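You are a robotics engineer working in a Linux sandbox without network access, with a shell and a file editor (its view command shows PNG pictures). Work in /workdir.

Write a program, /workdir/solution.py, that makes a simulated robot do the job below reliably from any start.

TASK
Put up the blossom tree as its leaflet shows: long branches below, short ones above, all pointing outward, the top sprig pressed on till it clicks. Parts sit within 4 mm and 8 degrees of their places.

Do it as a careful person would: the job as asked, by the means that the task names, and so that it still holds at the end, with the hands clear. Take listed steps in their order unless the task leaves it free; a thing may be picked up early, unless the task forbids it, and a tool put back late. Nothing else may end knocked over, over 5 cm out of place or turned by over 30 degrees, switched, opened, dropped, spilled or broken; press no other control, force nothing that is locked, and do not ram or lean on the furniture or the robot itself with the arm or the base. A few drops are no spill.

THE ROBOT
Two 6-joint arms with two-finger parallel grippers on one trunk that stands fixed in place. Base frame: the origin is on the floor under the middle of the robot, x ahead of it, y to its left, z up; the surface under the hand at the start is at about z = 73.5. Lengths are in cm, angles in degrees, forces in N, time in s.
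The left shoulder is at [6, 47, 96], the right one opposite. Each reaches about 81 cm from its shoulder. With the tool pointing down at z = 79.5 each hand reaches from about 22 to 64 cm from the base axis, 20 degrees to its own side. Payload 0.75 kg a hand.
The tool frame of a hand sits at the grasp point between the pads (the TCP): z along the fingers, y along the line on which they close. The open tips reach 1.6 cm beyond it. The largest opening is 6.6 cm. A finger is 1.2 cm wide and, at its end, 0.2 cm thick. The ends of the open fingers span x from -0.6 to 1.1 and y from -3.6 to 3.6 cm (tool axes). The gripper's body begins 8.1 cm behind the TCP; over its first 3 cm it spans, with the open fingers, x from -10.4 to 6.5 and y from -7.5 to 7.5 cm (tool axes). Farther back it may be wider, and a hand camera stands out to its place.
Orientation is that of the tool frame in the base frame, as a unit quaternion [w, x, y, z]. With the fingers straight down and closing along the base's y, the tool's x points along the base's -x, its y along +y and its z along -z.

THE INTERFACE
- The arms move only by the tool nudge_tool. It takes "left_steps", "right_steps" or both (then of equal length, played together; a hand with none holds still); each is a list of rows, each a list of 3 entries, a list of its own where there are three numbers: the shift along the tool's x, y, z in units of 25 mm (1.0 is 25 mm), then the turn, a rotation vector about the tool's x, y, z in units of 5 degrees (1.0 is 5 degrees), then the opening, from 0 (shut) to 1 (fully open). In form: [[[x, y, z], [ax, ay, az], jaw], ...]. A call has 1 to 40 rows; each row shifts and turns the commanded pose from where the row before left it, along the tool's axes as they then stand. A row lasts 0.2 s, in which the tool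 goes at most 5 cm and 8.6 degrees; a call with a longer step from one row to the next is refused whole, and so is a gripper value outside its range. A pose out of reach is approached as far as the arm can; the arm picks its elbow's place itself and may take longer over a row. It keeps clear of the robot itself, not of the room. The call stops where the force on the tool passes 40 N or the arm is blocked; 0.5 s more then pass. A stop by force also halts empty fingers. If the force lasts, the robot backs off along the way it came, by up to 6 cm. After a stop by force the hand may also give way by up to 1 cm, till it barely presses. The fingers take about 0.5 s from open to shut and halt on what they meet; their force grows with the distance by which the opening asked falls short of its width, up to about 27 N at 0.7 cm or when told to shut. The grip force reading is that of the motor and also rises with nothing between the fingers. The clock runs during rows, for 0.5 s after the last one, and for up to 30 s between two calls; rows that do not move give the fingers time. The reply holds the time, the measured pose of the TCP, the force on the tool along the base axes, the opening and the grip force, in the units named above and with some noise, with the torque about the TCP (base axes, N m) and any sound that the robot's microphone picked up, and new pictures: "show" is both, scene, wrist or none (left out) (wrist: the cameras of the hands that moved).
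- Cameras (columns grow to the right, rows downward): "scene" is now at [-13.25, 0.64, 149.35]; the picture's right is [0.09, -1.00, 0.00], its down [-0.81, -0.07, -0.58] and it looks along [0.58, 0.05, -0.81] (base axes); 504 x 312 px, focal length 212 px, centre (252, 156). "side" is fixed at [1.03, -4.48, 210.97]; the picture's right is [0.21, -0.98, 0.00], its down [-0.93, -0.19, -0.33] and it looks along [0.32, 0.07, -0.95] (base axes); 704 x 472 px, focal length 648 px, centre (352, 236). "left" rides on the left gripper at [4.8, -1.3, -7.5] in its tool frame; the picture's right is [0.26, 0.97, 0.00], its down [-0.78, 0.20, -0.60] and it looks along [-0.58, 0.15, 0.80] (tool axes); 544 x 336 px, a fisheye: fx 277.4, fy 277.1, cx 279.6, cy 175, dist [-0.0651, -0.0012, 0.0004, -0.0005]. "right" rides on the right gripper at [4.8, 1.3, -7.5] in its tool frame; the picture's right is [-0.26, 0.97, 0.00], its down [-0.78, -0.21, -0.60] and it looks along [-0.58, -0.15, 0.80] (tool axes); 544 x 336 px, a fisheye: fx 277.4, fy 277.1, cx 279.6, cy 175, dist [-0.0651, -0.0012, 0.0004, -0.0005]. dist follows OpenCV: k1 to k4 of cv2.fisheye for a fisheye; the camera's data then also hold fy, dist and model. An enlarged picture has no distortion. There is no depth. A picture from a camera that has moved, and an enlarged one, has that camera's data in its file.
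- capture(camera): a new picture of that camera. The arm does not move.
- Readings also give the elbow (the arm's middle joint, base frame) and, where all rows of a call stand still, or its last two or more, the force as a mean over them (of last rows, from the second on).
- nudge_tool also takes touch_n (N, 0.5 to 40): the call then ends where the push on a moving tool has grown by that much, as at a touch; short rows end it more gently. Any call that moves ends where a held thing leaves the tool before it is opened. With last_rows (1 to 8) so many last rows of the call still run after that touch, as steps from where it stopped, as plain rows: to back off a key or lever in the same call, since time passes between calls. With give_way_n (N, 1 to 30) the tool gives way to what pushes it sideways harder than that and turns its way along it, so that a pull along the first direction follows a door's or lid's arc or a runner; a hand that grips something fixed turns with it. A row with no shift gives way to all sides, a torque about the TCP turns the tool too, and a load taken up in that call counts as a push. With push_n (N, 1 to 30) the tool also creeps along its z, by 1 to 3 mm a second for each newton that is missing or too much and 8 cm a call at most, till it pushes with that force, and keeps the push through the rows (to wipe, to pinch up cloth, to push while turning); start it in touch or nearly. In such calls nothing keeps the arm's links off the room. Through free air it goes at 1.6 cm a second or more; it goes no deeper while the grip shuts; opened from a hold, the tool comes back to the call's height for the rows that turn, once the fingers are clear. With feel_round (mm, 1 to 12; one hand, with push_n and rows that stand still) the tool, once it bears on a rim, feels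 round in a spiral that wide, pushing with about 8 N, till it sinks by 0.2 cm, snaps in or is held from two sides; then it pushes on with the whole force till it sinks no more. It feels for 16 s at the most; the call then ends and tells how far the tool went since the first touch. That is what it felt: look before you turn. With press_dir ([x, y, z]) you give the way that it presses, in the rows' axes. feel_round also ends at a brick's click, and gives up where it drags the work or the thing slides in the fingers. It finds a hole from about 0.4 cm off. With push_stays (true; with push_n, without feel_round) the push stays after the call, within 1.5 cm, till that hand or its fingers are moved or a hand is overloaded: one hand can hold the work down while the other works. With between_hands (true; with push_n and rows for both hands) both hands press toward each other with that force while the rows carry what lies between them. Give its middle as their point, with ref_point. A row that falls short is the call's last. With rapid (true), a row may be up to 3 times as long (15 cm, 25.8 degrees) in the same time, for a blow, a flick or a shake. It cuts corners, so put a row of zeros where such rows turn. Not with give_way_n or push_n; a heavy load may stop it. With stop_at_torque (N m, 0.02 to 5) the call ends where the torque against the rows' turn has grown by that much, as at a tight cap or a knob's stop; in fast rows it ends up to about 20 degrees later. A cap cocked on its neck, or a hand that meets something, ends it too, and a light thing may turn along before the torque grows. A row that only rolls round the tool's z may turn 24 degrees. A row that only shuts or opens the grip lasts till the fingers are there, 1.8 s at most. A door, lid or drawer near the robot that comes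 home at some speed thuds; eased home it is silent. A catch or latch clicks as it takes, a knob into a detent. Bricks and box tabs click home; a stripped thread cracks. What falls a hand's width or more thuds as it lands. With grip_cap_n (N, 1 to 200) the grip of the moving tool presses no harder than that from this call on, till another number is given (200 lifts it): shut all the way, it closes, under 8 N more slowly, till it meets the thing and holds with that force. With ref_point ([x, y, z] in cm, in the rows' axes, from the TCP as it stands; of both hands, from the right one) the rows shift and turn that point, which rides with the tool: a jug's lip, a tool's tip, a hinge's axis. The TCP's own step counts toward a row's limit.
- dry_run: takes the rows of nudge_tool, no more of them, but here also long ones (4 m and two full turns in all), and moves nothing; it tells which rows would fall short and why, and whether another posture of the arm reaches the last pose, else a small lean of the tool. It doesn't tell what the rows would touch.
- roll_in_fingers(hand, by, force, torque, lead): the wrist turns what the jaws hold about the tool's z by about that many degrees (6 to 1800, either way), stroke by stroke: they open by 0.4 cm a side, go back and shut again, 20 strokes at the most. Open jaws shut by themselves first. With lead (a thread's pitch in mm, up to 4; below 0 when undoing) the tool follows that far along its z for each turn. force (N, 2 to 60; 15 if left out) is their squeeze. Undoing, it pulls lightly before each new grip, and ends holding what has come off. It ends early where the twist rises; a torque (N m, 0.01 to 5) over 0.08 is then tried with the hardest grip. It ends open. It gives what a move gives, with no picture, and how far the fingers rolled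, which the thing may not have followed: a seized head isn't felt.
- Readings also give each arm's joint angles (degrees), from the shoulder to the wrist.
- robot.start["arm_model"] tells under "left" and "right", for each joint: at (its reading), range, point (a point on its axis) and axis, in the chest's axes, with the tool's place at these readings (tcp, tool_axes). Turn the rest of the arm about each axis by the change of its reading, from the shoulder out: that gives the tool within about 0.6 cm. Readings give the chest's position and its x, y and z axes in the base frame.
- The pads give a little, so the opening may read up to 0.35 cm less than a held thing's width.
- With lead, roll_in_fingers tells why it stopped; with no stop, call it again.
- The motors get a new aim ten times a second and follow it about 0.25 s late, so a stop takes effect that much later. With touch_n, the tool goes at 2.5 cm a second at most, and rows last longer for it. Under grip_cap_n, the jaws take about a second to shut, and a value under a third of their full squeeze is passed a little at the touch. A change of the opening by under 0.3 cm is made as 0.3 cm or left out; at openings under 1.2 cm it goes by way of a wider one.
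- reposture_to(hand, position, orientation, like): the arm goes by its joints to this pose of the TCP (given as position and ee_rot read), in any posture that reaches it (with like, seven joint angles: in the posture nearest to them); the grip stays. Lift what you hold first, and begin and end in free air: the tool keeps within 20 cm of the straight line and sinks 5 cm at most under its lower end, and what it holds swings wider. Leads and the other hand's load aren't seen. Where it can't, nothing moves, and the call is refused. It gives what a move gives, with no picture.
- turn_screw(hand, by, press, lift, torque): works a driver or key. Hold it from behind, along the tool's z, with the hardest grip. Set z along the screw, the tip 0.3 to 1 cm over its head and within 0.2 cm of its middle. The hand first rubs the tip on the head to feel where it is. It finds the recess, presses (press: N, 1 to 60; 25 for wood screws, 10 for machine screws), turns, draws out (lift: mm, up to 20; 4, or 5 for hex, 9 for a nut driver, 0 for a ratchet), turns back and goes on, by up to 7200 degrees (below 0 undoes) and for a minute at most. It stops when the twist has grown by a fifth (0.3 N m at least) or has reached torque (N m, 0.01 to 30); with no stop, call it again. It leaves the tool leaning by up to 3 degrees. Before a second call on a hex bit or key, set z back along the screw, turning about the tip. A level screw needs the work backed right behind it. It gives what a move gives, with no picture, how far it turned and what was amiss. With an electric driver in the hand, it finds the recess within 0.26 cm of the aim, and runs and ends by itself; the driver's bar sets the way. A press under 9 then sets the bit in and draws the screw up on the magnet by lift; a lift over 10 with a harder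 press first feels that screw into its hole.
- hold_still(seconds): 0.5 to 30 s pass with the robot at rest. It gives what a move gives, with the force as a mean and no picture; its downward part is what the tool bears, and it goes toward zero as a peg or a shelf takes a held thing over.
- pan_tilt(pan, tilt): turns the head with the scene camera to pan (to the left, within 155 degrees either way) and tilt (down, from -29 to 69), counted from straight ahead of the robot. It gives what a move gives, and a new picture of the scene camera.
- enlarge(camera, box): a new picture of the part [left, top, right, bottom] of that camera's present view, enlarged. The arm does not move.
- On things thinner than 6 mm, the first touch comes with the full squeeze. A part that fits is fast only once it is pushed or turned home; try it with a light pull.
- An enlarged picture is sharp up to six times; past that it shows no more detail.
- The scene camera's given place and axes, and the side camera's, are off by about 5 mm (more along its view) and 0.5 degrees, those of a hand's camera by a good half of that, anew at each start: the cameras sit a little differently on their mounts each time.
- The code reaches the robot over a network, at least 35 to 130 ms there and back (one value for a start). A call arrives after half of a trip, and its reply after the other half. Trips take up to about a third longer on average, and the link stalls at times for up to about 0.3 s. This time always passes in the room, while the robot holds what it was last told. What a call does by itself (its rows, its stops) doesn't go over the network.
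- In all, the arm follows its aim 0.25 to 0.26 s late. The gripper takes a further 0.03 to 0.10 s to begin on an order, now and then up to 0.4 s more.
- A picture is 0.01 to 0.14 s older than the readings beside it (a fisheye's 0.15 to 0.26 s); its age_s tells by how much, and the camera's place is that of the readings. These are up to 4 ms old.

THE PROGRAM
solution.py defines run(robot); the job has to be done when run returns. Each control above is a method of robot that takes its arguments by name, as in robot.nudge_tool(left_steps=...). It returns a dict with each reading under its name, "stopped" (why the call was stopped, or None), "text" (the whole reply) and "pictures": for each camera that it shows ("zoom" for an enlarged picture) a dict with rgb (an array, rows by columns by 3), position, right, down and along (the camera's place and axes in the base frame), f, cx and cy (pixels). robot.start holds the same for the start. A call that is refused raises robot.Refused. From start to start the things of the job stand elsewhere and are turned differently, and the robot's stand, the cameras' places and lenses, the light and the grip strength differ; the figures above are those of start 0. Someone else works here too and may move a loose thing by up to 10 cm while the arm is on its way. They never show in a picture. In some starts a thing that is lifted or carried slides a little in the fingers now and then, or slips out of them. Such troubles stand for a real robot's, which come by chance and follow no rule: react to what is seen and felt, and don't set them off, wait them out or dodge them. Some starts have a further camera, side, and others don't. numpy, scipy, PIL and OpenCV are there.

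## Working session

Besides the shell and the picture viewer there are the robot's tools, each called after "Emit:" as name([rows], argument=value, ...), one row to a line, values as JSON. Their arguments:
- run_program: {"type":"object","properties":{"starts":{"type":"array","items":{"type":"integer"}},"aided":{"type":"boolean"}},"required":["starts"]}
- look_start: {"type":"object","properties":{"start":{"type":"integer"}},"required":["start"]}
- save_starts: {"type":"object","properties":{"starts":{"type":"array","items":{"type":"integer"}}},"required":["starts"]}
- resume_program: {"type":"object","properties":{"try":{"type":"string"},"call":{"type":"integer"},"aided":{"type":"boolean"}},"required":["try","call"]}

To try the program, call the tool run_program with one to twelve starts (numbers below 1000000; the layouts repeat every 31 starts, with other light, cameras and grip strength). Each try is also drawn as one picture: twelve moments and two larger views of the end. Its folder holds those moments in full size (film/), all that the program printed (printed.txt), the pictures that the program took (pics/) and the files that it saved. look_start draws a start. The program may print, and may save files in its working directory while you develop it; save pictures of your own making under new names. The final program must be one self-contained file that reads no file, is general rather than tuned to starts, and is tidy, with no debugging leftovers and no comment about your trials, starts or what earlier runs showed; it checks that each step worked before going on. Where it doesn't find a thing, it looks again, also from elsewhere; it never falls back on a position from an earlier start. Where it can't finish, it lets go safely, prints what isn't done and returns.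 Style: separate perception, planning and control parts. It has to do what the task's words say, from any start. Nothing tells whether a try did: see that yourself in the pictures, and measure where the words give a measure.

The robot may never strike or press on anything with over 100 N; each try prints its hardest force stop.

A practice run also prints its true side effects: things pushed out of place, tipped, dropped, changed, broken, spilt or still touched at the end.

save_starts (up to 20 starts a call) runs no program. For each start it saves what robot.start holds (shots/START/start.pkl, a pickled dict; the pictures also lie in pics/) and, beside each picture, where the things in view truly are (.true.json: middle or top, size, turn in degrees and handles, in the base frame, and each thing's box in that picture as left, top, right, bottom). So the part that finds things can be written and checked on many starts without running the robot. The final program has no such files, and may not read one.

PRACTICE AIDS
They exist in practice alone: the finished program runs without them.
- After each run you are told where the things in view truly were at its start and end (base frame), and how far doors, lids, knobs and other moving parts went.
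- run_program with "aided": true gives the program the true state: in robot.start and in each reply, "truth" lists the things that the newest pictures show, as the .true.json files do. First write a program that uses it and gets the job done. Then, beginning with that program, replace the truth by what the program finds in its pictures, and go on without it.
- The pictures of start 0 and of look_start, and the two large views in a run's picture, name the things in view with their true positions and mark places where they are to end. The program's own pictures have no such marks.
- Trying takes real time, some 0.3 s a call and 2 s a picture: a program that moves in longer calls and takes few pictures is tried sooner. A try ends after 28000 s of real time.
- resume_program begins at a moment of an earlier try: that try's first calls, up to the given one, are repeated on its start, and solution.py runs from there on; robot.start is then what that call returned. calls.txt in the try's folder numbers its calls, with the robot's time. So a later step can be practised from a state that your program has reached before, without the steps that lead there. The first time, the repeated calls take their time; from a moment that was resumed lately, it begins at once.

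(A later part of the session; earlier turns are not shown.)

```bash
cd /workdir && cat src/l_plan.py src/i_grasps.py
```

```text
from k_control import *

HAND_OVER, DETOUR, NO_WAY, AWKWARD, BURIED = 3.0, 12.0, 36.0, 6.0, 9.0
LIFT, HOVER, MOST_SLIDES = 3.0, 1.2, 5


def strain(q, slack=0.0):
    """Drawback of working in these postures; infinite near a limit or with a straight wrist."""
    margin = np.degrees(np.concatenate([np.minimum(q - JOINT_LOW, JOINT_HIGH - q), np.abs(q[..., 4:5]) - np.radians(5)], -1))
    cost = (1.5 * np.square(np.maximum(1 - margin / 18, 0)) + 2 * np.maximum(2.5 - margin, 0)).sum(-1)
    return np.where(margin.min(-1) < 2.5 - 2 * slack, np.inf, cost)


def action_costs(hand, now, things, tools, widths, slack=0.0):
    """For rows of tool poses to go through, with the fingers opened for a width: the drawback and the first posture."""
    q = np.moveaxis(inverse(hand, tools), -2, 1)
    cost = strain(q, slack).max(-1) + np.where(np.ptp(q, axis=2).max(-1) > 0.7, np.inf, travel(now, q[:, :, 0]) / 250)
    q, cost = q[np.arange(len(q)), cost.argmin(1)], cost.min(1)
    gap, least = np.ones(len(q)), 0.15 - 0.2 * slack
    for width in np.unique(widths):
        reach, balls = Reach(hand, things, width + PLAY), padded(width + PLAY)
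        for moment in range(tools.shape[1]):
            rows = np.flatnonzero((widths == width) & (gap > least) & np.isfinite(cost))
            if len(rows):
                gap[rows] = np.minimum(gap[rows], clearance(things, carry(tools[rows, moment], balls), 1.0))
                if moment in (0, tools.shape[1] - 1):
                    gap[rows] = np.minimum(gap[rows], reach.arm_gap(q[rows, moment], 1.5) - 0.3)
    return np.where(gap > least, cost + 2.5 * (1 - gap) ** 2 + 25 * np.maximum(0.15 - gap, 0), np.inf), q[:, 0]


def coming(tools):
    """The tool poses of a grasp: backed off, half way, lifted, and at the thing."""
    return np.stack([tools @ shift(z=-BACK), tools @ shift(z=-BACK / 2), shift(z=LIFT) @ tools, tools], 1)


def leaving(tools, high):
    """The tool poses of a release: that high over the place, half way, backed off, half way, and at the place."""
    return np.stack([shift(z=high) @ tools, shift(z=high / 2) @ tools, tools @ shift(z=-BACK), tools @ shift(z=-BACK / 2), tools], 1)


def tree(trunk, filled):
    """Shapes and poses of a trunk with these places filled."""
    return [(TRUNK.shape, trunk)] + [(PLACES[index][0].shape, trunk @ PLACES[index][1]) for index in filled]


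class Pick(NamedTuple):
    cost: float
    body: Body = None
    hand: str = None
    grasp: Grasp = None
    posture: np.ndarray = None


class Planner:
    """Chooses parts, grasps, hand-overs and seats, each by the least drawback."""

    def __init__(self, room):
        self.room, self.misses, self.slides_left, self.slide = room, [], MOST_SLIDES, np.eye(4)

    def scenery(self, *without):
        """All but the arms; the fingertips may brush the board."""
        return self.room.things(without) + self.room.furniture(sunk=0.3)

    def all_puts(self, model, things, seat):
        """The drawback of each firm grasp (columns) of each hand (rows) for setting a part on its seat."""
        grasps = grasps_for(model)
        tools, widths = leaving(seat @ grasps.tool[:grasps.firm], DEPTH[model.name] + HOVER), grasps.width[:grasps.firm]
        return np.array([action_costs(hand, self.room.posture(hand), things, tools, widths)[0] for hand in HANDS]) + grasps.cost[:grasps.firm]

    def ease(self, pot, trunk, places, filled):
        """The least drawback of filling each of these places of a tree that stands so."""
        things = [(POT.shape, pot)] + self.room.furniture()
        return np.array([min(self.all_puts(PLACES[index][0], things + tree(trunk, set(filled) - {index}), trunk @ PLACES[index][1]).min(), 9)
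                         for index in places])

    def seats(self, model):
        """Where the next part of this kind may go: the drawback, and the pose in its host's frame."""
        room, pot = self.room, self.room.place(self.room.pot)
        if model is TRUNK:
            costs = np.array([self.ease(pot, pot @ seat, range(4, 8), range(7)).sum() for seat in TRUNK_SEATS])
            return list(zip(0.5 * (costs - costs.min()), TRUNK_SEATS))
        if model is SPRIG:
            return [(0.0, PLACES[-1][1] @ turn(2, angle)) for angle in range(0, 360, 24)]
        free, trunk = [k for k, place in enumerate(PLACES) if place[0] is model and k not in room.mounted], room.place(room.trunk)
        loss = self.ease(pot, trunk, free, [*room.mounted, *free]) - self.ease(pot, trunk, free, room.mounted)
        return [(loss.max() - own, PLACES[k][1]) for own, k in zip(loss, free)]

    def outlook(self, model, seats, without):
        """The drawback still to come, with hand-overs, once a hand (rows) has a part with a firm grasp (columns)."""
        grasps, things, host = grasps_for(model), self.scenery(*without), self.room.place(self.room.host(model))
        ahead = np.min([drawback + self.all_puts(model, things, host @ seat) for drawback, seat in seats], 0)
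        for _ in range(3):
            ahead = np.minimum(ahead, HAND_OVER + 0.5 * grasps.cost[:grasps.firm] + (grasps.pairs + ahead[::-1, None]).min(-1))
        return ahead

    def pick_costs(self, model, T, things, slack=1.0):
        """The drawback, and the first posture, of each grasp (columns) of each hand (rows) for a part that lies so."""
        grasps = grasps_for(model)
        cost, q = zip(*(action_costs(hand, self.room.posture(hand), things, coming(T @ grasps.tool), grasps.width, slack) for hand in HANDS))
        return np.array(cost) + 0.3 * grasps.cost, np.array(q)

    def best_pick(self, bodies, ahead=None, slack=1.0):
        """The best way to take one of the bodies; a grasp with no way onward serves to lay it down anew."""
        picks = [Pick(np.inf)]
        for body in bodies:
            grasps, T, things = grasps_for(body.model), self.room.place(body), self.scenery(body)
            cost, q = self.pick_costs(body.model, T, things, slack)
            cost[:, :grasps.firm] += 2 * DETOUR if ahead is None else np.minimum(ahead, 2 * DETOUR)
            cost[:, grasps.firm:] += 2 * DETOUR
            cost += self.room.plugged(body) * 0.8 * np.linalg.norm(grasps.point[:, :2], axis=1)
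            cost += 4 * (clearance(self.room.things([body]), carry(shift(z=LIFT) @ T, body.model.shape.balls)) < -0.3)
            cost += RANDOM.uniform(1, 3, cost.shape) * sum(norm(spot - self.room.middle(body)) < 3 for spot in self.misses)
            side, k = np.unravel_index(cost.argmin(), cost.shape)
            picks.append(Pick(cost[side, k], body, HANDS[side], grasps.each[k], q[side, k]))
        return min(picks, key=lambda pick: pick.cost)

    def firm_pick(self, body):
        pick = self.best_pick([body], 0.0)
        if not pick.body or pick.grasp.rough:
            raise Setback(f"the {body.model.name} can't be got at")
        return pick

    def grown(self, model):
        """The tree as it will stand once all parts of this kind are on it."""
        room = self.room
        trunk = room.place(room.trunk) if room.planted else room.place(room.pot) @ TRUNK_SEATS[0]
        return tree(trunk, range({TRUNK: 0, LONG: 4}.get(model, 7)))

    def access(self, model, T, things, ahead=0.0):
        """The least drawback of a grasp on a part that lies so among these things."""
        costs, firm = self.pick_costs(model, T, things)[0], grasps_for(model).firm
        return min((costs[:, :firm] + ahead).min(), costs[:, firm:].min(initial=NO_WAY) + np.min(ahead) + DETOUR, NO_WAY)

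    def near_parts(self):
        room = self.room
        return [part for part in room.loose() if part.sure and norm((room.middle(part) - room.middle(room.pot))[:2]) < 28]

    def endangered(self, model):
        """The loose parts that will be hard to get at once all parts of this kind are on the tree."""
        room, grown, near = self.room, self.grown(model), self.near_parts()
        losses = [np.ptp([self.access(part.model, room.place(part), self.scenery(part) + more) for more in ([], grown)]) for part in near]
        return [near[k] for k in np.argsort(losses)[::-1] if losses[k] > 2.5]

    def next_pick(self):
        """What to take next, and whether it is only to be moved aside."""
        room, model = self.room, self.room.due()
        if room.planted and (pick := self.plan_slide()):
            return pick, True
        due = [room.trunk] if model is TRUNK else [part for part in room.loose() if part.sure and part.model is model]
        endangered = self.endangered(model)
        urgent = [part for part in endangered if part in due][:1]
        for part in endangered:
            if part not in urgent and (pick := self.best_pick([part])).body:
                return pick, True
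        ahead = self.outlook(model, self.seats(model), due * (model is TRUNK))
        for bodies in (urgent, due):
            if (pick := self.best_pick(bodies, ahead)).body:
                return pick, False
        for body in due:
            for part in room.loose():
                if part is not body and part.sure and self.hinders(part, body) and (pick := self.best_pick([part])).body:
                    return pick, True
        return self.best_pick(due, ahead, slack=1.5 + 0.5 * RANDOM.random()), False

    def hinders(self, part, body):
        return np.isfinite(self.pick_costs(body.model, self.room.place(body), self.scenery(body, part))[0]).any()

    def moved_tree(self, move):
        return [(shape, move @ T) for shape, T in self.room.things(self.room.parts)]

    def awkwardness(self, move):
        """How hard the free places are to fill, after this move of the whole tree."""
        room = self.room
        pot, trunk = move @ room.place(room.pot), move @ room.place(room.trunk)
        costs = [self.ease(pot, trunk, [k], range(4 if k < 4 else 7))[0] for k in range(len(PLACES)) if k not in room.mounted]
        return 0.7 * max(costs) + 0.3 * np.mean(costs)

    def burdens(self, move):
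        """How hard each part near the tree is to get at, after this move of the whole tree."""
        things = self.moved_tree(move) + self.room.furniture(sunk=0.3)
        return np.array([self.access(part.model, self.room.place(part), things) for part in self.near_parts()])

    def slides(self):
        """The moves of the whole tree that keep it on the board and off the holders: drawback, move, and the parts it would strike."""
        room = self.room
        pot, board = room.place(room.pot), room.place(room.board)
        balls = np.concatenate([carry(T, shape.balls) for shape, T in self.moved_tree(np.eye(4))])

        def clear(gaps):
            return (gaps >= np.minimum(gaps[0] + np.linspace(-0.1, 0.6, len(gaps)), 0.6)).all()

        for far, heading, yaw in grid((4.4, 8), range(60, 301, 30), (-20, 0, 20)):
            step = np.r_[spin(2, np.radians(heading)) @ [far, 0, 0], 0, 0, np.radians(yaw)]
            moves = np.array([moved(np.eye(4), t * step, pot[:3, 3]) for t in np.linspace(0, 1, 7)])
            swept, inside = carry(moves, balls), (BOARD_HALF - np.abs((inv(board) @ moves @ pot)[:, :2, 3])).min(1)
            if clear(clearance(room.furniture()[2:], swept)) and inside.min() > min(inside[0] - 0.5, 6):
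                struck = [part for part in room.loose() if not clear(clearance([(part.model.shape, room.place(part))], swept))]
                yield 0.25 * far + 0.01 * abs(yaw), moves[-1], struck

    def plan_slide(self):
        """If the tree stands too far off, or buries a part: a pick of its trunk to slide it by, or of a part in the way of that."""
        room, self.slide, options = self.room, np.eye(4), []
        now, burdens, near = self.awkwardness(self.slide), self.burdens(self.slide), self.near_parts()
        buried = burdens == NO_WAY
        if not self.slides_left or now < AWKWARD and not buried.any():
            return None
        for drawback, move, struck in self.slides():
            relief, after = now - self.awkwardness(move), self.burdens(move)
            hindering = struck + [part for part, loss in zip(near, after - burdens) if loss > 2.5 and part not in struck]
            gain = (relief if now >= AWKWARD else min(relief, 0)) + BURIED * (after[buried] < NO_WAY).sum() - drawback - 0.7 * len(hindering)
            if gain > 0 and not any(part in struck for part, lost in zip(near, buried) if lost):
                options.append((-gain, move, hindering))
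        trunk, grasps = room.place(room.trunk), grasps_for(TRUNK)
        cost, q = self.pick_costs(TRUNK, trunk, self.scenery(room.trunk))
        for _, move, hindering in sorted(options, key=lambda option: option[0]):
            things = [thing for thing in self.moved_tree(move) if thing[0] is not TRUNK.shape] + room.furniture()
            total = cost + self.pick_costs(TRUNK, move @ trunk, things)[0] + 0.5 * grasps.point[:, 2]
            side, k = np.unravel_index(total.argmin(), total.shape)
            pick = self.best_pick(hindering) if hindering else Pick(total[side, k], room.trunk, HANDS[side], grasps.each[k], q[side, k])
            if np.isfinite(total[side, k]) and pick.body:
                self.slide = move
                return pick
        return None

    def best_put(self, body, seats):
        """For a part as it is held: the drawback, the seat, and the posture over it."""
        room, (drawbacks, poses) = self.room, map(np.array, zip(*seats))
        tools = room.place(room.host(body.model)) @ poses @ inv(room.belief.value[body])
        cost, q = action_costs(body.hand, room.posture(body.hand), self.scenery(body), leaving(tools, DEPTH[body.model.name] + HOVER),
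                               np.full(len(seats), body.grasp.width), slack=1.0)
        cost += drawbacks + body.failures * RANDOM.uniform(0, 3, len(cost))
        return cost.min(), poses[cost.argmin()], q[cost.argmin()]

    def takes(self, body, ahead):
        """The drawback of each firm grasp with which the other hand could take the part over."""
        grasps, hold = grasps_for(body.model), inv(self.room.belief.value[body])
        onward = ahead[HANDS.index(OTHER[body.hand])]
        cost = HAND_OVER + grasps.beside(hold, body.grasp.width, np.isfinite(onward) & grasps.apart_from(apply(hold, [0, 0, 0.9]))) + onward
        return cost + body.failures * RANDOM.uniform(0, 1.5, len(cost))

    def meeting(self, body, grasp):
        """Postures, over the board and low, in which one hand offers the part and the other comes up to it."""
        room, giver, taker = self.room, body.hand, OTHER[body.hand]
        board, things, T = room.place(room.board), self.scenery(body), np.tile(all_turns(), (4, 1, 1))
        spots = RANDOM.uniform([-30, -24, 9], [0, 24, 36], (len(T), 3))
        T[:, :3, 3] = apply(board, spots) - apply(T, [body.model.shape.middle])[:, 0]
        giving, taking = T @ inv(room.belief.value[body]), T @ grasp.tool
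        cost = 0.05 * spots[:, 2] + 0.12 * np.maximum(-22 - spots[:, 0], 0)
        for hand, tools in ((giver, giving), (taker, taking)):
            q = inverse(hand, tools)
            cost = cost + (strain(q) + travel(room.posture(hand), q) / 150).min(1)
        order = np.argsort(cost)[:min(800, np.isfinite(cost).sum())]
        order = order[clearance(things, carry(T[order], body.model.shape.balls)) > SAFE_GAP + 0.5] if len(order) else order
        if not len(order):
            return None
        backed = [np.stack([tools[order] @ shift(z=-back) for back in backs], 1) for tools, backs in ((giving, (0, BACK)), (taking, (BACK, 0)))]
        (give, offered), (take, poised) = (action_costs(hand, room.posture(hand), things, tools, np.full(len(order), width))
                                           for hand, tools, width in zip((giver, taker), backed, (body.grasp.width, grasp.width)))
        total = cost[order] + give + take
        for k in np.argsort(total)[:min(20, np.isfinite(total).sum())]:
            gaps = [Reach(hand, things + [(arm_shape(OTHER[hand], other), np.eye(4))], 2).gap(q)
                    for hand, q, other in ((giver, offered[k], poised[k]), (taker, poised[k], offered[k]))]
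            if min(gaps) > 1.5:
                return offered[k], poised[k]
        return None

    def open_spots(self, body):
        """Ways to lay a held part flat on the board, clear of the rest: drawbacks, its poses, and the postures over them."""
        room, model, hand = self.room, body.model, body.hand
        balls = carry(all_turns(), model.shape.balls)
        lowest = (balls[..., 2] - balls[..., 3]).min(-1)
        weight = np.average(balls[..., 2], -1, model.shape.balls[:, 3] ** 2) - lowest
        turns = RANDOM.integers(len(weight), size=12000)
        T, cost = all_turns()[turns], 3 * (weight - weight.min())[turns]
        T[:, :2, 3] = RANDOM.uniform([-28, -25], [8, 25], (len(T), 2)) - apply(T, [model.shape.middle])[:, 0, :2]
        T[:, 2, 3] = 0.1 - lowest[turns]
        on_board = (np.abs(apply(T, model.shape.balls[:, :3])[..., :2]) < np.array(BOARD_HALF) - 1.5).all((1, 2))
        T, others = room.place(room.board) @ T, room.things([body]) + room.furniture()[2:]
        cost += np.where(on_board, 0, np.inf) + strain(inverse(hand, T @ inv(room.belief.value[body]))).min(1)
        if room.known(room.pot):
            pot = apply(self.slide, room.middle(room.pot))
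            cost += 0.4 * np.maximum(22 - np.linalg.norm(apply(T, [model.shape.middle])[:, 0, :2] - pot[:2], axis=1), 0)
        T, cost = T[np.argsort(cost)[:1500]], np.sort(cost)[:1500]
        gap = clearance(others, carry(T, model.shape.balls))
        action, q = action_costs(hand, room.posture(hand), self.scenery(body), leaving(T @ inv(room.belief.value[body]), LIFT),
                                 np.full(len(T), body.grasp.width), slack=0.5)
        cost += action + np.where(gap > 0.7, 3 - gap, np.inf)
        if not np.isfinite(cost).any():
            raise Setback(f"there is no room to lay the {model.name} down")
        return cost, T, q

    def waiting_place(self, body):
        """A posture over an open spot, if possible where the other hand's camera can come."""
        cost, T, q = self.open_spots(body)
        return q[(cost + 0.1 * np.abs(T[:, 1, 3]) + RANDOM.uniform(0, 2, len(cost))).argmin()]

    def resting_place(self, body):
        """The posture over an open spot from which the part is easily taken on its way again."""
        room, model, (cost, T, q) = self.room, body.model, self.open_spots(body)
        if not (room.known(room.pot) and room.known(room.trunk)):
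            return q[cost.argmin()]
        ahead = self.outlook(model, self.seats(model), [body]) if model is room.due() else 0.0
        things = self.scenery(body) + [(shape, self.slide @ T) for shape, T in self.grown(SPRIG) if model is not TRUNK]
        tried = np.argsort(cost + RANDOM.uniform(0, 5, len(cost)))[:min(30, np.isfinite(cost).sum())]
        return q[min(tried, key=lambda k: cost[k] + self.access(model, T[k], things, ahead))]
from h_motion import *

PLAY, BACK = 1.3, 4.5
ROUND, SQUARE, ACROSS = range(0, 180, 15), (0, 90), (0,)
ANY_LEAN, SIDEWAYS = range(0, 360, 15), [*range(45, 136, 15), *range(225, 316, 15)]


def padded(opening):
    """Balls that fill a hand, with a margin that grows from the fingertips to its body."""
    balls = gripper(opening).balls.copy()
    balls[:, 3] += np.clip(-0.07 * balls[:, 2], 0, 0.5)
    return balls


class Grasp(NamedTuple):
    """A way to hold a thing; a rough one, by the blossoms, only serves to fetch it from a tight spot."""
    tool: np.ndarray
    width: float
    point: np.ndarray
    site: int = 0
    cost: float = 0.0
    rough: bool = False


def own_gap(model, grasp):
    """How far a part stays from the hand that comes up to it and shuts, where it is not to be touched."""
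    part = carry(inv(grasp.tool), model.shape.balls)
    coming = np.concatenate([part + [0, 0, back, 0] for back in (0, 1.5, 3)])
    gap = (gripper(grasp.width + PLAY).distance(coming[:, :3]) - coming[:, 3]).min()
    return gap if grasp.rough or gap < 0 else min(gap, (gripper(grasp.width + 0.5).distance(part[:, :3]) - part[:, 3]).min() + 0.25)


def firm_grasps(sites):
    """Each site has a point, an axis, a width, the closing line's azimuths, the hand's leans, the fingertips' depths and a drawback."""
    for site, (point, axis, width, azimuths, leans, depths, drawback) in enumerate(sites):
        for azimuth, lean, depth in grid(azimuths, leans, depths):
            G = frame(point, axis, [1, 0.01, 0.01]) @ turn(2, azimuth) @ turn(1, lean) @ shift(z=depth - 1.6)
            yield Grasp(G, width, np.array(point, float), site, drawback + 0.8 * (depths[0] - depth))


def crown_grasps(model):
    """Grasps on the blossoms in which both fingers meet them well inside their pads, and nearly opposite each other."""
    balls = np.array(BLOSSOMS.get(model.name, []))
    for turns, depth in ((T, depth) for T in all_turns()[::4] for depth in (1.2, 2.4) if len(balls)):
        G = pose(turns[:3, :3], model.heart) @ shift(z=depth - 1.6)
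        x, y, z, radius = carry(inv(G), balls).T
        inside = np.minimum(1.6 - z, 0.6 + 0.35 * (1.6 - z) - np.abs(x))
        extents = [side * y + np.sqrt(np.maximum(radius ** 2 - np.minimum(inside, 0) ** 2, 0)) - 9 * (inside < -radius) for side in (1, -1)]
        (i, j), (upper, lower) = np.argmax(extents, 1), np.max(extents, 1)
        skew = np.hypot(x[i] - x[j], z[i] - z[j]) / max(upper + lower, 0.1)
        if min(inside[i], inside[j]) > 0.35 and skew < 0.3 and upper + lower < FULL_OPENING - 0.5:
            G = G @ shift(y=(upper - lower) / 2)
            yield Grasp(G, FULL_OPENING - PLAY, apply(G, [0, 0, 1.6 - depth]), -1, 9 + 25 * skew - 4 * min(inside[i], inside[j], 1), True)


def blindness(model, tool):
    """How much of a part its own blossoms hide from the camera of the hand that comes up to it."""
    eye = apply(tool @ shift(z=-BACK), camera_mount("left")[:3, 3] * [1, 0, 1])
    return 1 - in_sight([(Shape(blossoms(model.name)), np.eye(4))], eye, np.array(LANDMARKS[model.name])).mean() if model is not TRUNK else 0


class Grasps:
    """All the ways to hold one kind of part: as a list, the firm ones first, and each of their fields as an array."""

    def __init__(self, model, sites):
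        self.each = []
        for grasp in (*firm_grasps(sites), *crown_grasps(model)):
            gap = own_gap(model, grasp)
            for tool in (grasp.tool, grasp.tool @ turn(2, 180)) if gap > 0.1 else ():
                self.each.append(grasp._replace(tool=tool, cost=grasp.cost + 2 * max(0.45 - gap, 0) + 2 * blindness(model, tool) ** 2))
        self.tool, self.width, self.point, self.site, self.cost, self.rough = (np.array(column) for column in zip(*self.each))
        self.firm = (~self.rough).sum()

    def apart_from(self, point):
        """Which firm grasps hold the part elsewhere."""
        return np.linalg.norm(self.point[:self.firm] - point, axis=1) > 1.2

    def beside(self, G, width, wanted):
        """Drawback of each wanted firm grasp while another hand holds the part with G; infinite where the hands would meet."""
        cost, other = np.full(self.firm, np.inf), [(gripper(width + 0.6 * PLAY), G)]
        wanted = np.flatnonzero(wanted & (self.tool[:self.firm, :3, 2] @ G[:3, 2] < 0.6))
        for own in np.unique(self.width[wanted]):
            rows = wanted[self.width[wanted] == own]
            gap = clearance(other, carry(self.tool[rows], padded(own + PLAY)), 1.0)
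            cost[rows] = np.where(gap > 0.3, 2.5 * (1 - gap) ** 2, np.inf)
        return cost

    @cached_property
    def pairs(self):
        """The same for every two firm grasps."""
        later = np.arange(self.firm) > np.arange(self.firm)[:, None]
        cost = np.array([self.beside(grasp.tool, grasp.width, self.apart_from(grasp.point) & own) for grasp, own in zip(self.each, later)], np.float32)
        return np.minimum(cost, cost.T)


@lru_cache(maxsize=None)
def grasps_for(model):
    peg = ([0, 0, -1.3], UP, 0.8, SQUARE, ANY_LEAN, (0.6,), 0.3)
    knob = ([0, 0, 1.3], UP, 1.4, ACROSS, ANY_LEAN, (0.8, 0.4), 0.0)
    sites = {"long": [knob, peg, ([1.7, 0, 1.73], [1, 0, 0.09], 1.04, ROUND, ANY_LEAN, (0.6,), 0.7),
                      ([3.0, 0, 1.94], [1, 0, 0.33], 0.97, ROUND, ANY_LEAN, (0.55,), 1.2)],
             "short": [knob, peg, ([1.65, 0, 1.9], [1, 0, 0.45], 1.0, ROUND, ANY_LEAN, (0.6, 0.35), 0.9)],
             "sprig": [([0, 0, 1.45], UP, CAP_WIDTH, ROUND, SIDEWAYS, (0.85, 0.55), 0.0)],
             "trunk": [([0, 0, 14.6], UP, 2.15, ROUND, ANY_LEAN, (0.9,), 0.0), ([0, 0, 1.3], UP, 1.6, SQUARE, ANY_LEAN, (0.9,), 1.0)]
             + [(apply(T, [0, 0, -1]), UP, 1.46, (45, 135), ANY_LEAN, (0.8,), 1.5) for T in SOCKETS[:4]]}
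    return Grasps(model, sites[model.name])
```

```bash
cd /workdir && cat src/e_kit.py; cat dev/probe.py; cat dev/p1.py
```

```text
from d_models import *

TABLE_TOP, BOARD_TOP, BOARD_HALF = 73.5, 74.4, (31.0, 27.5)
TRUNK_PEG, BRANCH_PEG, TRUNK_TOP, PIN_TOP = 2.87, 2.0, 15.5, 16.7
MOSS_TOP, CAP_WIDTH = 4.97, 2.1
SOCKETS = [turn(2, angle) @ shift(radius, 0, top) for angle, radius, top in
           [(45, 5, 8.3), (135, 5, 7.5), (225, 5, 8.5), (315, 5, 7.7), (0, 2.9, 12.7), (110, 2.9, 13.5), (-110, 2.9, 13.1)]]
HOLDERS = ([(-25.6 + 9.2 * k, 14.5, 1.52, 2.2) for k in range(4)] + [(-24.7 + 8.5 * k, -15.5, 1.52, 2.2) for k in range(3)]
           + [(-23.55, 0, 2.27, 2.9)])
STANDS = upright([(x, y, height, yaw) for x, y, _, height in HOLDERS[:-1] for yaw in (0, 90, 180, 270)])
BLOSSOMS = {
    "long": [(5.7, 0.4, 4.3, 1.0), (5.7, 0.0, 3.6, 1.2), (6.3, 0.8, 5.5, 1.1), (6.4, 0.5, 2.9, 1.1), (6.5, 0.1, 3.9, 1.7), (7.3, -1.3, 4.6, 1.2),
             (7.4, 1.2, 4.0, 1.3), (7.9, 2.2, 4.5, 0.8), (8.4, -0.2, 4.1, 1.2), (8.4, -2.1, 5.7, 0.8), (8.5, 1.2, 3.5, 0.6), (10.3, -0.5, 4.1, 0.8)],
    "short": [(3.6, -1.0, 3.5, 0.8), (3.7, 0.3, 4.5, 1.2), (3.9, 0.7, 5.6, 1.0), (4.2, -0.3, 3.5, 1.1), (4.4, 0.7, 3.5, 1.0), (4.8, -1.5, 4.2, 0.8),
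              (5.3, -1.4, 3.8, 0.6), (6.1, 1.1, 3.6, 0.6)],
    "sprig": [(-1.6, 0.0, 5.2, 1.0), (-0.4, -0.3, 5.8, 0.8), (0.1, -0.4, 6.6, 0.7), (0.1, 0.5, 6.5, 0.6), (0.1, 0.2, 4.8, 1.1), (1.9, -0.1, 5.3, 0.9)]}


def blossoms(name):
    return [ball(b[:3], b[3], "bloom") for b in BLOSSOMS[name]]


def pot_model():
    solids = [Solid([square(5.85, 0), square(5.85, 5.39)], "glaze"), Hollow(5.4, 5.399, 5.39 - MOSS_TOP, "moss", shift(z=5.39)),
              Hollow(0.945, 0.82, 0.14, "hole", shift(z=MOSS_TOP))]
    pieces = [block([0, 0, 2.2], [5.85, 5.85, 2.2], 0.1, "glaze"), block([0, 0, MOSS_TOP - 0.5], [5.4, 5.4, 0.5], 0.1, "moss")]
    pieces += [block(spin(2, a) @ [5.6, 0, 4.7], [0.25, 5.85, 0.7], 0.1, "glaze", spin(2, a)) for a in np.arange(4) * np.pi / 2]
    return Model("pot", solids, pieces, "moss", 0.5)


def trunk_model():
    solids = [Solid([square(0.595, 0), square(0.8, 0.42), square(0.8, TRUNK_PEG)], "peg"),
              Solid([circle(2.3, TRUNK_PEG, 20), circle(2.18, 3.07, 20)], "bark", joined=(1,)),
              Solid([circle(2.1, 3.1), circle(1.5, 4.7)], "bark", traced=False), Solid([circle(1.5, 4.7), circle(1.17, 12)], "bark", traced=False),
              Solid([circle(1.17, 12, 20), circle(1.045, TRUNK_TOP, 20)], "bark", joined=(0,)),
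              Solid([circle(0.4, TRUNK_TOP), circle(0.4, 16.38), circle(0.285, PIN_TOP)], "peg", creases=False)]
    pieces = [block([0, 0, 1.45], [0.8, 0.8, 1.45], 0.15, "peg"), rod([0, 0, 4.4], [0, 0, 7], 1.5, "bark"), rod([0, 0, 7], [0, 0, 11], 1.3, "bark"),
              rod([0, 0, 11], [0, 0, 14.4], 1.1, "bark"), rod([0, 0, 15.5], [0, 0, 16.3], 0.4, "peg")]
    pieces += [block([0, 0, 14.9], [0.85, 0.85, 0.6], 0.45, "bark", spin(2, a)) for a in (0, np.pi / 4)]
    pieces += [rod([0, 0, 3.5], end, 0.55, "bark") for end in circle(1.8, 3.4, 8)]
    for T in SOCKETS:
        root, elbow = np.r_[1.2 * unit(T[:2, 3]), T[2, 3] - 4.0], apply(T, [-0.2, 0, -2.8])
        solids += [Solid([square(0.728, -2.1), square(0.728, 0)], "socket", at=T), Hollow(0.533, 0.415, 0.12, "hole", T),
                   Solid([square(0.728, -2.5), square(0.728, -2.11)], "bark", traced=False, at=T)] + limb([root, elbow], [0.65, 0.55], traced=False)
        pieces += [block(apply(T, [0, 0, -1.1]), [0.73, 0.73, 1.1], 0.1, "socket", T[:3, :3]), rod(root, elbow, 0.62, "bark")]
    return Model("trunk", solids, pieces, "socket", 0.4)


def branch_model(name, bend, end):
    path = [[0.2, 0, 1.61], [bend, 0, 1.81], [end, 0, 2.6]]
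    bevel = [(0, 0.295), (0.04, 0.155), (0.155, 0.04), (0.31, 0)]
    rings = bevel + [(2.2 - z, inset) for z, inset in bevel[::-1]]
    solids = [Solid([square(0.28, -BRANCH_PEG), square(0.402, 0.25 - BRANCH_PEG), square(0.402, 0)], "peg"),
              Solid([square(0.7 - inset, z, 0.311 - inset) for z, inset in rings], "bark", creases=False)] + limb(path, [0.536, 0.49, 0.39])
    pieces = [block([0, 0, -0.95], [0.4, 0.4, 1.05], 0.2, "peg"), block([0, 0, 1.1], [0.7, 0.7, 1.1], 0.3, "bark"),
              rod(path[0], path[1], 0.52, "bark"), rod(path[1], path[2], 0.45, "bark")]
    return Model(name, solids, pieces + blossoms(name), "bloom")


def sprig_model():
    solids = [Solid([circle(1.047, 0, 24), circle(1.047, 2.2, 24), circle(0.42, 3.0, 24)], "bark")]
    pieces = [rod([0, 0, 1.05], [0, 0, 1.8], 1.05, "bark"), rod([0, 0, 2.6], [0, 0, 3.6], 0.4, "bark")]
    pieces += [rod(end * [-1, -1, 1], end, 0.4, "bark") for end in circle(0.65, 0.4, 8)[:4]]
    return Model("sprig", solids, pieces + blossoms("sprig"), "bloom")


def board_model():
    solids = [Solid([square(1, z) * [*BOARD_HALF, 1] for z in (TABLE_TOP - BOARD_TOP, 0)], "board", creases=False)]
    solids += [Solid([square(half, 0), square(half, height)], "holder", at=shift(x, y)) for x, y, half, height in HOLDERS]
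    return Model("board", solids, [block([0, 0, -2], [*BOARD_HALF, 2], 0, "board")])


POT, TRUNK, SPRIG, BOARD = pot_model(), trunk_model(), sprig_model(), board_model()
LONG, SHORT = branch_model("long", 2.6, 5.0), branch_model("short", 1.48, 2.75)
BLOCKS = Shape([block([x, y, height / 2], [half, half, height / 2]) for x, y, half, height in HOLDERS])
LEAFLET = Shape([block([14.6, 0, 13], [1.2, 22, 14.5], 0.5, R=spin(1, np.radians(15))), block([24, 0, 13], [7, 22, 14], 0.5)])
PRINTED_BLOSSOMS = Shape([block([15.6, 0, 15.5], [0.7, 20.5, 12], 0.5, R=spin(1, np.radians(15)))])
PLACES = [(LONG, T) for T in SOCKETS[:4]] + [(SHORT, T) for T in SOCKETS[4:]] + [(SPRIG, shift(z=TRUNK_TOP))]
TRUNK_SEATS = [turn(2, 90 * k) @ shift(z=2.27) for k in range(4)]
DEPTH = {"trunk": MOSS_TOP - TRUNK_SEATS[0][2, 3], "long": BRANCH_PEG, "short": BRANCH_PEG, "sprig": PIN_TOP - TRUNK_TOP}
TIPS = {"trunk": [0, 0, 0], "long": [0, 0, -BRANCH_PEG], "short": [0, 0, -BRANCH_PEG], "sprig": [0, 0, 0]}
LANDMARKS = {"long": [[0, 0, -1.5], [0, 0, -0.5], [0, 0, 0.6], [0, 0, 1.6], [1.7, 0, 1.7], [3.2, 0, 2.0]],
             "short": [[0, 0, -1.5], [0, 0, -0.5], [0, 0, 0.6], [0, 0, 1.6], [1.6, 0, 1.8]],
             "sprig": [[0, 0, 0.2], [0, 0, 1.2], [0, 0, 2.2]],
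             "trunk": [[0, 0, 1.0], [0, 0, 16]] + [T[:3, 3] for T in SOCKETS],
             "pot": np.r_[square(5.6, 5.6), [[0, 0, 5.2]]]}
# instrumentation for practice runs: log file, overlays, checkpoints
import sys,os,time,pickle,io,traceback
import numpy as np, cv2
import n_job as K
from n_job import *
np.set_printoptions(precision=2,suppress=True,linewidth=200)
CENTRE={'long':[5.3,0,2.35],'short':[2.95,-.3,2.2],'sprig':[0,0,3.6],'trunk':[0,0,8.35],'pot':[0,0,2.7]}
S=dict(calls=0,t=0,n=0,truth=None,lengths=None,depth=0,reply=None)
def log(*a):
    with open('log.txt','a') as f: print(f"[{S['calls']} {S['t']:.0f}s]"+' '*S['depth'],*a,file=f)
class Spy:
    def __init__(s,robot): s._r=robot; s.start=robot.start; s.Refused=robot.Refused
    def __getattr__(s,name):
        def call(**k):
            try: r=getattr(s._r,name)(**k)
            except s.Refused as e: S['calls']+=1; log('!! refused',name,e); raise
            S['calls']+=1; S['t']=r.get('time_s',S['t'])
            if r.get('truth'): S['truth']=r['truth']['things'] if isinstance(r['truth'],dict) else r['truth']
            if 'time_s' in r and name!='enlarge': S['reply']=r
            odd=[l for l in r['text'].splitlines() if l.startswith('heard')]
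            if r['stopped'] or any('heard' in l for l in odd): log('!!',name,r['stopped'],' | '.join(odd)[:300])
            return r
        return call
def draw(v,T,model,im=None,col=(255,0,255)):
    if im is None: im=v.smooth[:,:,::-1].astype(np.uint8).copy()
    X=model.outline(inv(T)[:3,3],3/v.scale)[0]; Y=apply(T,X); Y=Y[Y[:,2]>3]
    for u in v.pixel(Y): cv2.circle(im,(int(round(u[0])),int(round(u[1]))),0,col,-1)
    return im
def overlay(room,views,bodies,good,tag,poses=None):
    ims=[]
    for v in views:
        im=v.smooth[:,:,::-1].astype(np.uint8).copy()
        for b in bodies:
            if room.known(b): draw(v,inv(room.belief.camera(v))@room.belief.place(b,v.joints),b.model,im,(255,0,255) if b in good else (255,255,0))
        ims.append(im if len(views)==1 and v.camera=='scene' else cv2.resize(im,(int(im.shape[1]*440/im.shape[0]),440),interpolation=cv2.INTER_AREA))
    if ims: os.makedirs('ov',exist_ok=True); cv2.imwrite(f"ov/{S['calls']:04d}_{tag}.jpg",np.hstack(ims),[cv2.IMWRITE_JPEG_QUALITY,88])
def versus(body,T):
    if not S['truth']: return ''
    c=apply(T,CENTRE[body.model.name]); ts=[t for t in S['truth'] if body.model.name in t['name']]
    if not ts: return ''
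    t=min(ts,key=lambda t:norm(c-t['centre'])); return f"truth d{c-t['centre']} tilt {tilt_of(T):.1f}|{t['tilt']} yaw {yaw_of(T):.1f}|{t['yaw']}"
_trace=Belief.trace
def trace(self,pairs,guesses,*a):
    out=_trace(self,pairs,guesses,*a)
    if S['lengths'] is None: S['lengths']=' '.join(f"{p[0].camera[0]}:{p[1].model.name[:2]} {l[0]:.0f}/{l[1]:.0f}" for p,l in zip(pairs,out[1]))
    return out
Belief.trace=trace
_vinit=View.__init__
def vinit(self,*a): _vinit(self,*a); self.args=a
View.__init__=vinit
def frozen(eyes,*a):
    f=io.BytesIO(); P(f).dump((eyes.room,a)); return f.getvalue()
def dump(state,views,tag):
    if S.get('offline'): return
    os.makedirs('dump',exist_ok=True)
    pickle.dump((state,[({**v.args[0],'rgb':cv2.imencode('.png',v.args[0]['rgb'])[1]},*v.args[1:]) for v in views]),open(f"dump/{S['calls']:04d}_{tag}.pkl",'wb'))
def undump(file):
    class U(pickle.Unpickler):
        def persistent_load(s,k): return MODELS[k]
    state,views=pickle.load(open(file,'rb')); room,a=U(io.BytesIO(state)).load(); E=Eyes.__new__(Eyes); E.room=room; S['offline']=True
    return E,[View({**v[0],'rgb':cv2.imdecode(v[0]['rgb'],1)},*v[1:]) for v in views],a
_observe=Eyes.observe
def observe(self,views,*bodies):
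    R=self.room; before=[R.place(b) for b in bodies]; S['lengths']=None; state=frozen(self,*bodies); out=_observe(self,views,*bodies)
    if len(out)<len(bodies) and not S.get('quiet'): dump(state,views,'lost')
    if not S.get('quiet'):
        log('obs',S['lengths'],'->',' '.join(f"{b.model.name} {apart(R.place(b),T,b.model.shape.middle)[0]:.2f}cm {apart(R.place(b),T)[1]:.1f}d {versus(b,R.place(b))}" if b in out else f'{b.model.name} LOST' for b,T in zip(bodies,before)))
        overlay(R,views,bodies,out,'_'.join(b.model.name for b in bodies))
    return out
Eyes.observe=observe
_find=Eyes.find_parts
def find_parts(self,views,*a,**k):
    R=self.room; old=[b for b in R.parts if b.sure]; dump(frozen(self,*a),views,'parts'); S['quiet']=True; _find(self,views,*a,**k); S['quiet']=False; new=[b for b in R.parts if b not in old or not b.sure]
    log('parts',' '.join(f"{b.model.name[:2]}{R.middle(b).round().astype(int)[:2]}/{tilt_of(R.place(b)):.0f}{'' if b.sure else '?'}" for b in (new if not a else [b for b in new if norm(R.middle(b)-a[0])<10])),f'sure {sum(b.sure for b in R.parts)} of {len(R.parts)}')
    overlay(R,views,R.parts+([] if a else [R.pot,R.trunk]),[b for b in R.parts if b.sure],'parts')
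Eyes.find_parts=find_parts
def short(a):
    if isinstance(a,Body): return a.model.name
    if isinstance(a,Model): return a.name
    if isinstance(a,Grasp): return f'site{a.site}'+'R'*a.rough
    if isinstance(a,Pick): return f'{short(a.body)} {a.hand} {short(a.grasp)} cost {a.cost:.1f}'
    if isinstance(a,set): return str([m.name for m in a])
    if isinstance(a,np.ndarray): return str(np.degrees(a).round().astype(int)) if a.shape==(6,) else ''
    return f'{a:.1f}' if isinstance(a,float) else str(a) if isinstance(a,(str,int,np.integer)) else ''
def traced(cls,*names):
    for name in names:
        def wrap_(f,name=name):
            def g(self,*a,**k):
                log(name,*[short(x) for x in a]); S['depth']+=1
                try: return f(self,*a,**k)
                finally: S['depth']-=1
            return g
        if hasattr(cls,name): setattr(cls,name,wrap_(getattr(cls,name)))
_settle=Arm.settle
def settle(self,goal,away,point,*a,**k):
    e=apart(self.tool,goal,point); n=S['calls']; _settle(self,goal,away,point,*a,**k); f=apart(self.tool,goal,point); log(f"settle {e[0]:.2f} {e[1]:.1f}d -> {f[0]:.2f} {f[1]:.1f}d in {S['calls']-n}")
Arm.settle=settle
_slide=Arm.slide
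def slide(self,goal,*a,**k):
    try: _slide(self,goal,*a,**k)
    finally:
        e=apart(self.tool,goal)
        if e[0]>.45 or sys._getframe(1).f_code.co_name=='fetch' and 'free' in k: log('slide',sys._getframe(1).f_code.co_name,apply(inv(goal),self.tool[:3,3]),f'{e[1]:.1f}d F',S['reply'][self.hand+'_ft_force'])
Arm.slide=slide
_grip=Arm.grip
def grip(self,opening,*a,**k):
    out=_grip(self,opening,*a,**k)
    if opening==0: log('shut',self.hand,out,S['reply'][self.hand+'_gripper_force'])
    return out
Arm.grip=grip
_compare=Skills.compare
def compare(self,body,seat):
    out=_compare(self,body,seat); R=self.room; d=inv(R.place(R.host(body.model))@seat)@R.place(body)
    log('offset',self.offset(body,seat),np.degrees(rotvec(d[:3,:3])).round(1),'F',body.hand and S['reply'][body.hand+'_ft_force']); return out
Skills.compare=compare
_follow=Arm.follow
def follow(self,*a,**k):
    _follow(self,*a,**k)
    if k.get('force'): log('press',k['force'][1][2],'F',S['reply'][self.hand+'_ft_force'],self.tool[:3,3])
Arm.follow=follow
_init=Setback.__init__
def init(self,*a): _init(self,*a); log('SETBACK',*a)
Setback.__init__=init
for _n in ('best_put','takes','seats','endangered'):
    def _w(f,n=_n):
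        def g(self,*a,**k):
            t=time.process_time(); o=f(self,*a,**k)
            if n!='endangered' or o: log(n,f'{o[0]:.1f}' if n=='best_put' else f'{o.min():.1f}' if n=='takes' else [(b.model.name,self.room.middle(b).round()) for b in o] if n=='endangered' else np.array([x[0] for x in o])[:4])
            return o
        return g
    setattr(Planner,_n,_w(getattr(Planner,_n)))
MODELS={m.name:m for m in (POT,TRUNK,SPRIG,BOARD,LONG,SHORT)}
class P(pickle.Pickler):
    def persistent_id(s,o): return o.name if isinstance(o,Model) else 'robot' if type(o) is Link else None
def save(job,tag=''):
    job.eyes.lenses={c:{**l,'rgb':np.zeros(l['rgb'].shape[:2]+(0,))} for c,l in job.eyes.lenses.items()}
    os.makedirs('ck',exist_ok=True); P(open(f"ck/{S['calls']}.pkl",'wb')).dump(job)
def restore(file,robot=None):
    link=robot and Link(Spy(robot),None)
    class U(pickle.Unpickler):
        def persistent_load(s,k): return link if k=='robot' else MODELS[k]
    S['calls']=int(os.path.basename(file)[:-4]); J=U(open(file,'rb')).load()
    if link: link.room=J.room
    return J
_command=Arm.command
def command(self,aims,pace=1.0,rest=0,**k):
    b=(self.aim.copy(),self.read.copy(),self.extra.copy(),S['t'])
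    try: return _command(self,aims,pace,rest,**k)
    finally:
        F=S['reply'][self.hand+'_ft_force']
        if norm(F)>16: log('force',self.hand,F,sys._getframe(2).f_code.co_name)
        with open('cmds.pkl','ab') as f: pickle.dump(dict(hand=self.hand,aims=np.array(aims),aim0=b[0],read0=b[1],extra=b[2],t0=b[3],read=self.read.copy(),t=S['t'],call=S['calls'],rest=rest,by=sys._getframe(1).f_code.co_name,force=F),f)
Arm.command=command
_anchor=Arm.anchor
def anchor(self): log('anchor',self.hand,np.degrees(self.extra)); _anchor(self)
Arm.anchor=anchor
traced(Moves,'park','retreat'); traced(Skills,'pick_up','measure','hand_over','insert','lay_down','fix','enter','draw_out','push_in','slide_tree','revisit'); traced(Job,'survey','inspect','search','stand_clear')
_advance=Job.advance
def advance(self): save(self); log('---- step',short(self.room.due()),f'cpu {time.process_time():.0f}'); _advance(self)
Job.advance=advance
def main(robot,resume=None,prepare=None):
    t0=time.time(); J=restore(resume,robot) if resume else Job(Spy(robot))
    try:
        if not resume: J.swing_aside()
        if prepare: prepare(J)
        J.work(); print('DONE')
    except (Impasse,Setback) as e: print('Giving up',e); J.give_up()
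    except Exception as e: log(traceback.format_exc()); print(repr(e))
    save(J); R=J.room
    print('off',' '.join('%.2f/%.1f'%(apart(T,PLACES[k][1])[0],tilt_of(T) if k==7 else apart(T,PLACES[k][1])[1]) for k,T in sorted(R.mounted.items())),'cpu',round(time.process_time()),'wall',round(time.time()-t0))
# kinematic walk-through of the plan on the recorded starts
from vis import *
from l_plan import *
import os,pickle
def surveyed(s):
    f=f'/workdir/dev/room{s}.pkl'
    L,q=pickle.load(open(f,'rb')); R=Room(); R.joints=q; R.openings={h:6.6 for h in HANDS}
    for k,(n,T) in enumerate(L):
        b=[R.board,R.pot,R.trunk][k] if k<3 else Body({m.name:m for m in (LONG,SHORT,SPRIG)}[n]); b.sure=True
        if k>2: R.parts.append(b)
        R.belief.put(b,T,spread(.1,1))
    return R
def walk(R):
    P=Planner(R)
    for _ in range(20):
        m=R.due()
        if not m: break
        if m in R.missing() and not any(b.model is m for b in R.parts): print('  none',m.name); k=min(set(range(8))-set(R.mounted)); R.mounted[k]=PLACES[k][1]; continue
        t=time.time()
        pick,aside=P.next_pick(); b=pick.body
        if aside and b is R.trunk:
            pk,mv=pick,P.slide; a=P.awkwardness(np.eye(4)); p0=R.place(R.pot)
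            for b in (R.pot,R.trunk): R.belief.value[b]=mv@R.place(b)
            print(f'  slide {pk.hand} site {pk.grasp.site} {pk.cost:.1f} by',(R.place(R.pot)-p0)[:2,3],round(yaw_of(mv)),f'{a:.1f}->{P.awkwardness(np.eye(4)):.1f} {time.time()-t:.0f}s'); continue
        if not b: print('  no pick',m.name); R.parts.remove([b for b in R.parts if b.model is m][0]); continue
        txt=f'  {b.model.name} {R.middle(b).round()[:2]} tilt {tilt_of(R.place(b)):.0f} pick {pick.hand[0]}{pick.grasp.site}{"R"*pick.grasp.rough} {pick.cost:.1f} {"aside"*aside} ({time.time()-t:.0f}s)'
        b.hand,b.grasp=pick.hand,pick.grasp; R.belief.value[b]=inv(b.grasp.tool); cost=np.inf
        for _ in range(0 if aside else 4):
            seats=P.seats(m); cost,seat,q=(np.inf,0,0) if b.grasp.rough else P.best_put(b,seats); mt=None
            if cost>HAND_OVER:
                takes=P.takes(b,P.outlook(m,seats,[b]))
                for k in np.argsort(takes)[:6]:
                    g=grasps_for(m).each[k]
                    if takes[k]+.5<min(cost,24):
                        mt=P.meeting(b,g)
                        if mt: break
                        txt+=' (no meeting)'
            if not mt: break
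            b.hand,b.grasp=OTHER[b.hand],g; R.belief.value[b]=inv(g.tool); txt+=f' > {b.hand[0]}{g.site}'
        if np.isfinite(cost): T=R.place(R.host(m))@seat; txt+=f' put {cost:.1f}'
        else:
            try: q=P.resting_place(b)
            except Setback as e: print(txt,e); return
            T=shift(z=-LIFT)@forward(b.hand,q)@R.belief.value[b]; txt+=f' lay {apply(T,b.model.shape.middle).round()} tilt {tilt_of(T):.0f}'
        b.hand=None; R.belief.value[b]=T; R.clicked=True; R.book(); txt+=f' awk {P.awkwardness(np.eye(4)):.1f}' if m is TRUNK and R.planted else ''; print(txt,f'{time.time()-t:.0f}s',flush=True)
if __name__=='__main__':
  for s in map(int,sys.argv[2:]):
    R=surveyed(s); R.belief.value[R.pot]=shift(x=-float(sys.argv[1]))@R.place(R.pot)
    print('start',s,R.middle(R.pot)[:2],[round(norm(R.place(R.pot)[:2,3]-SHOULDER[h][:2])) for h in HANDS]); walk(R)
```

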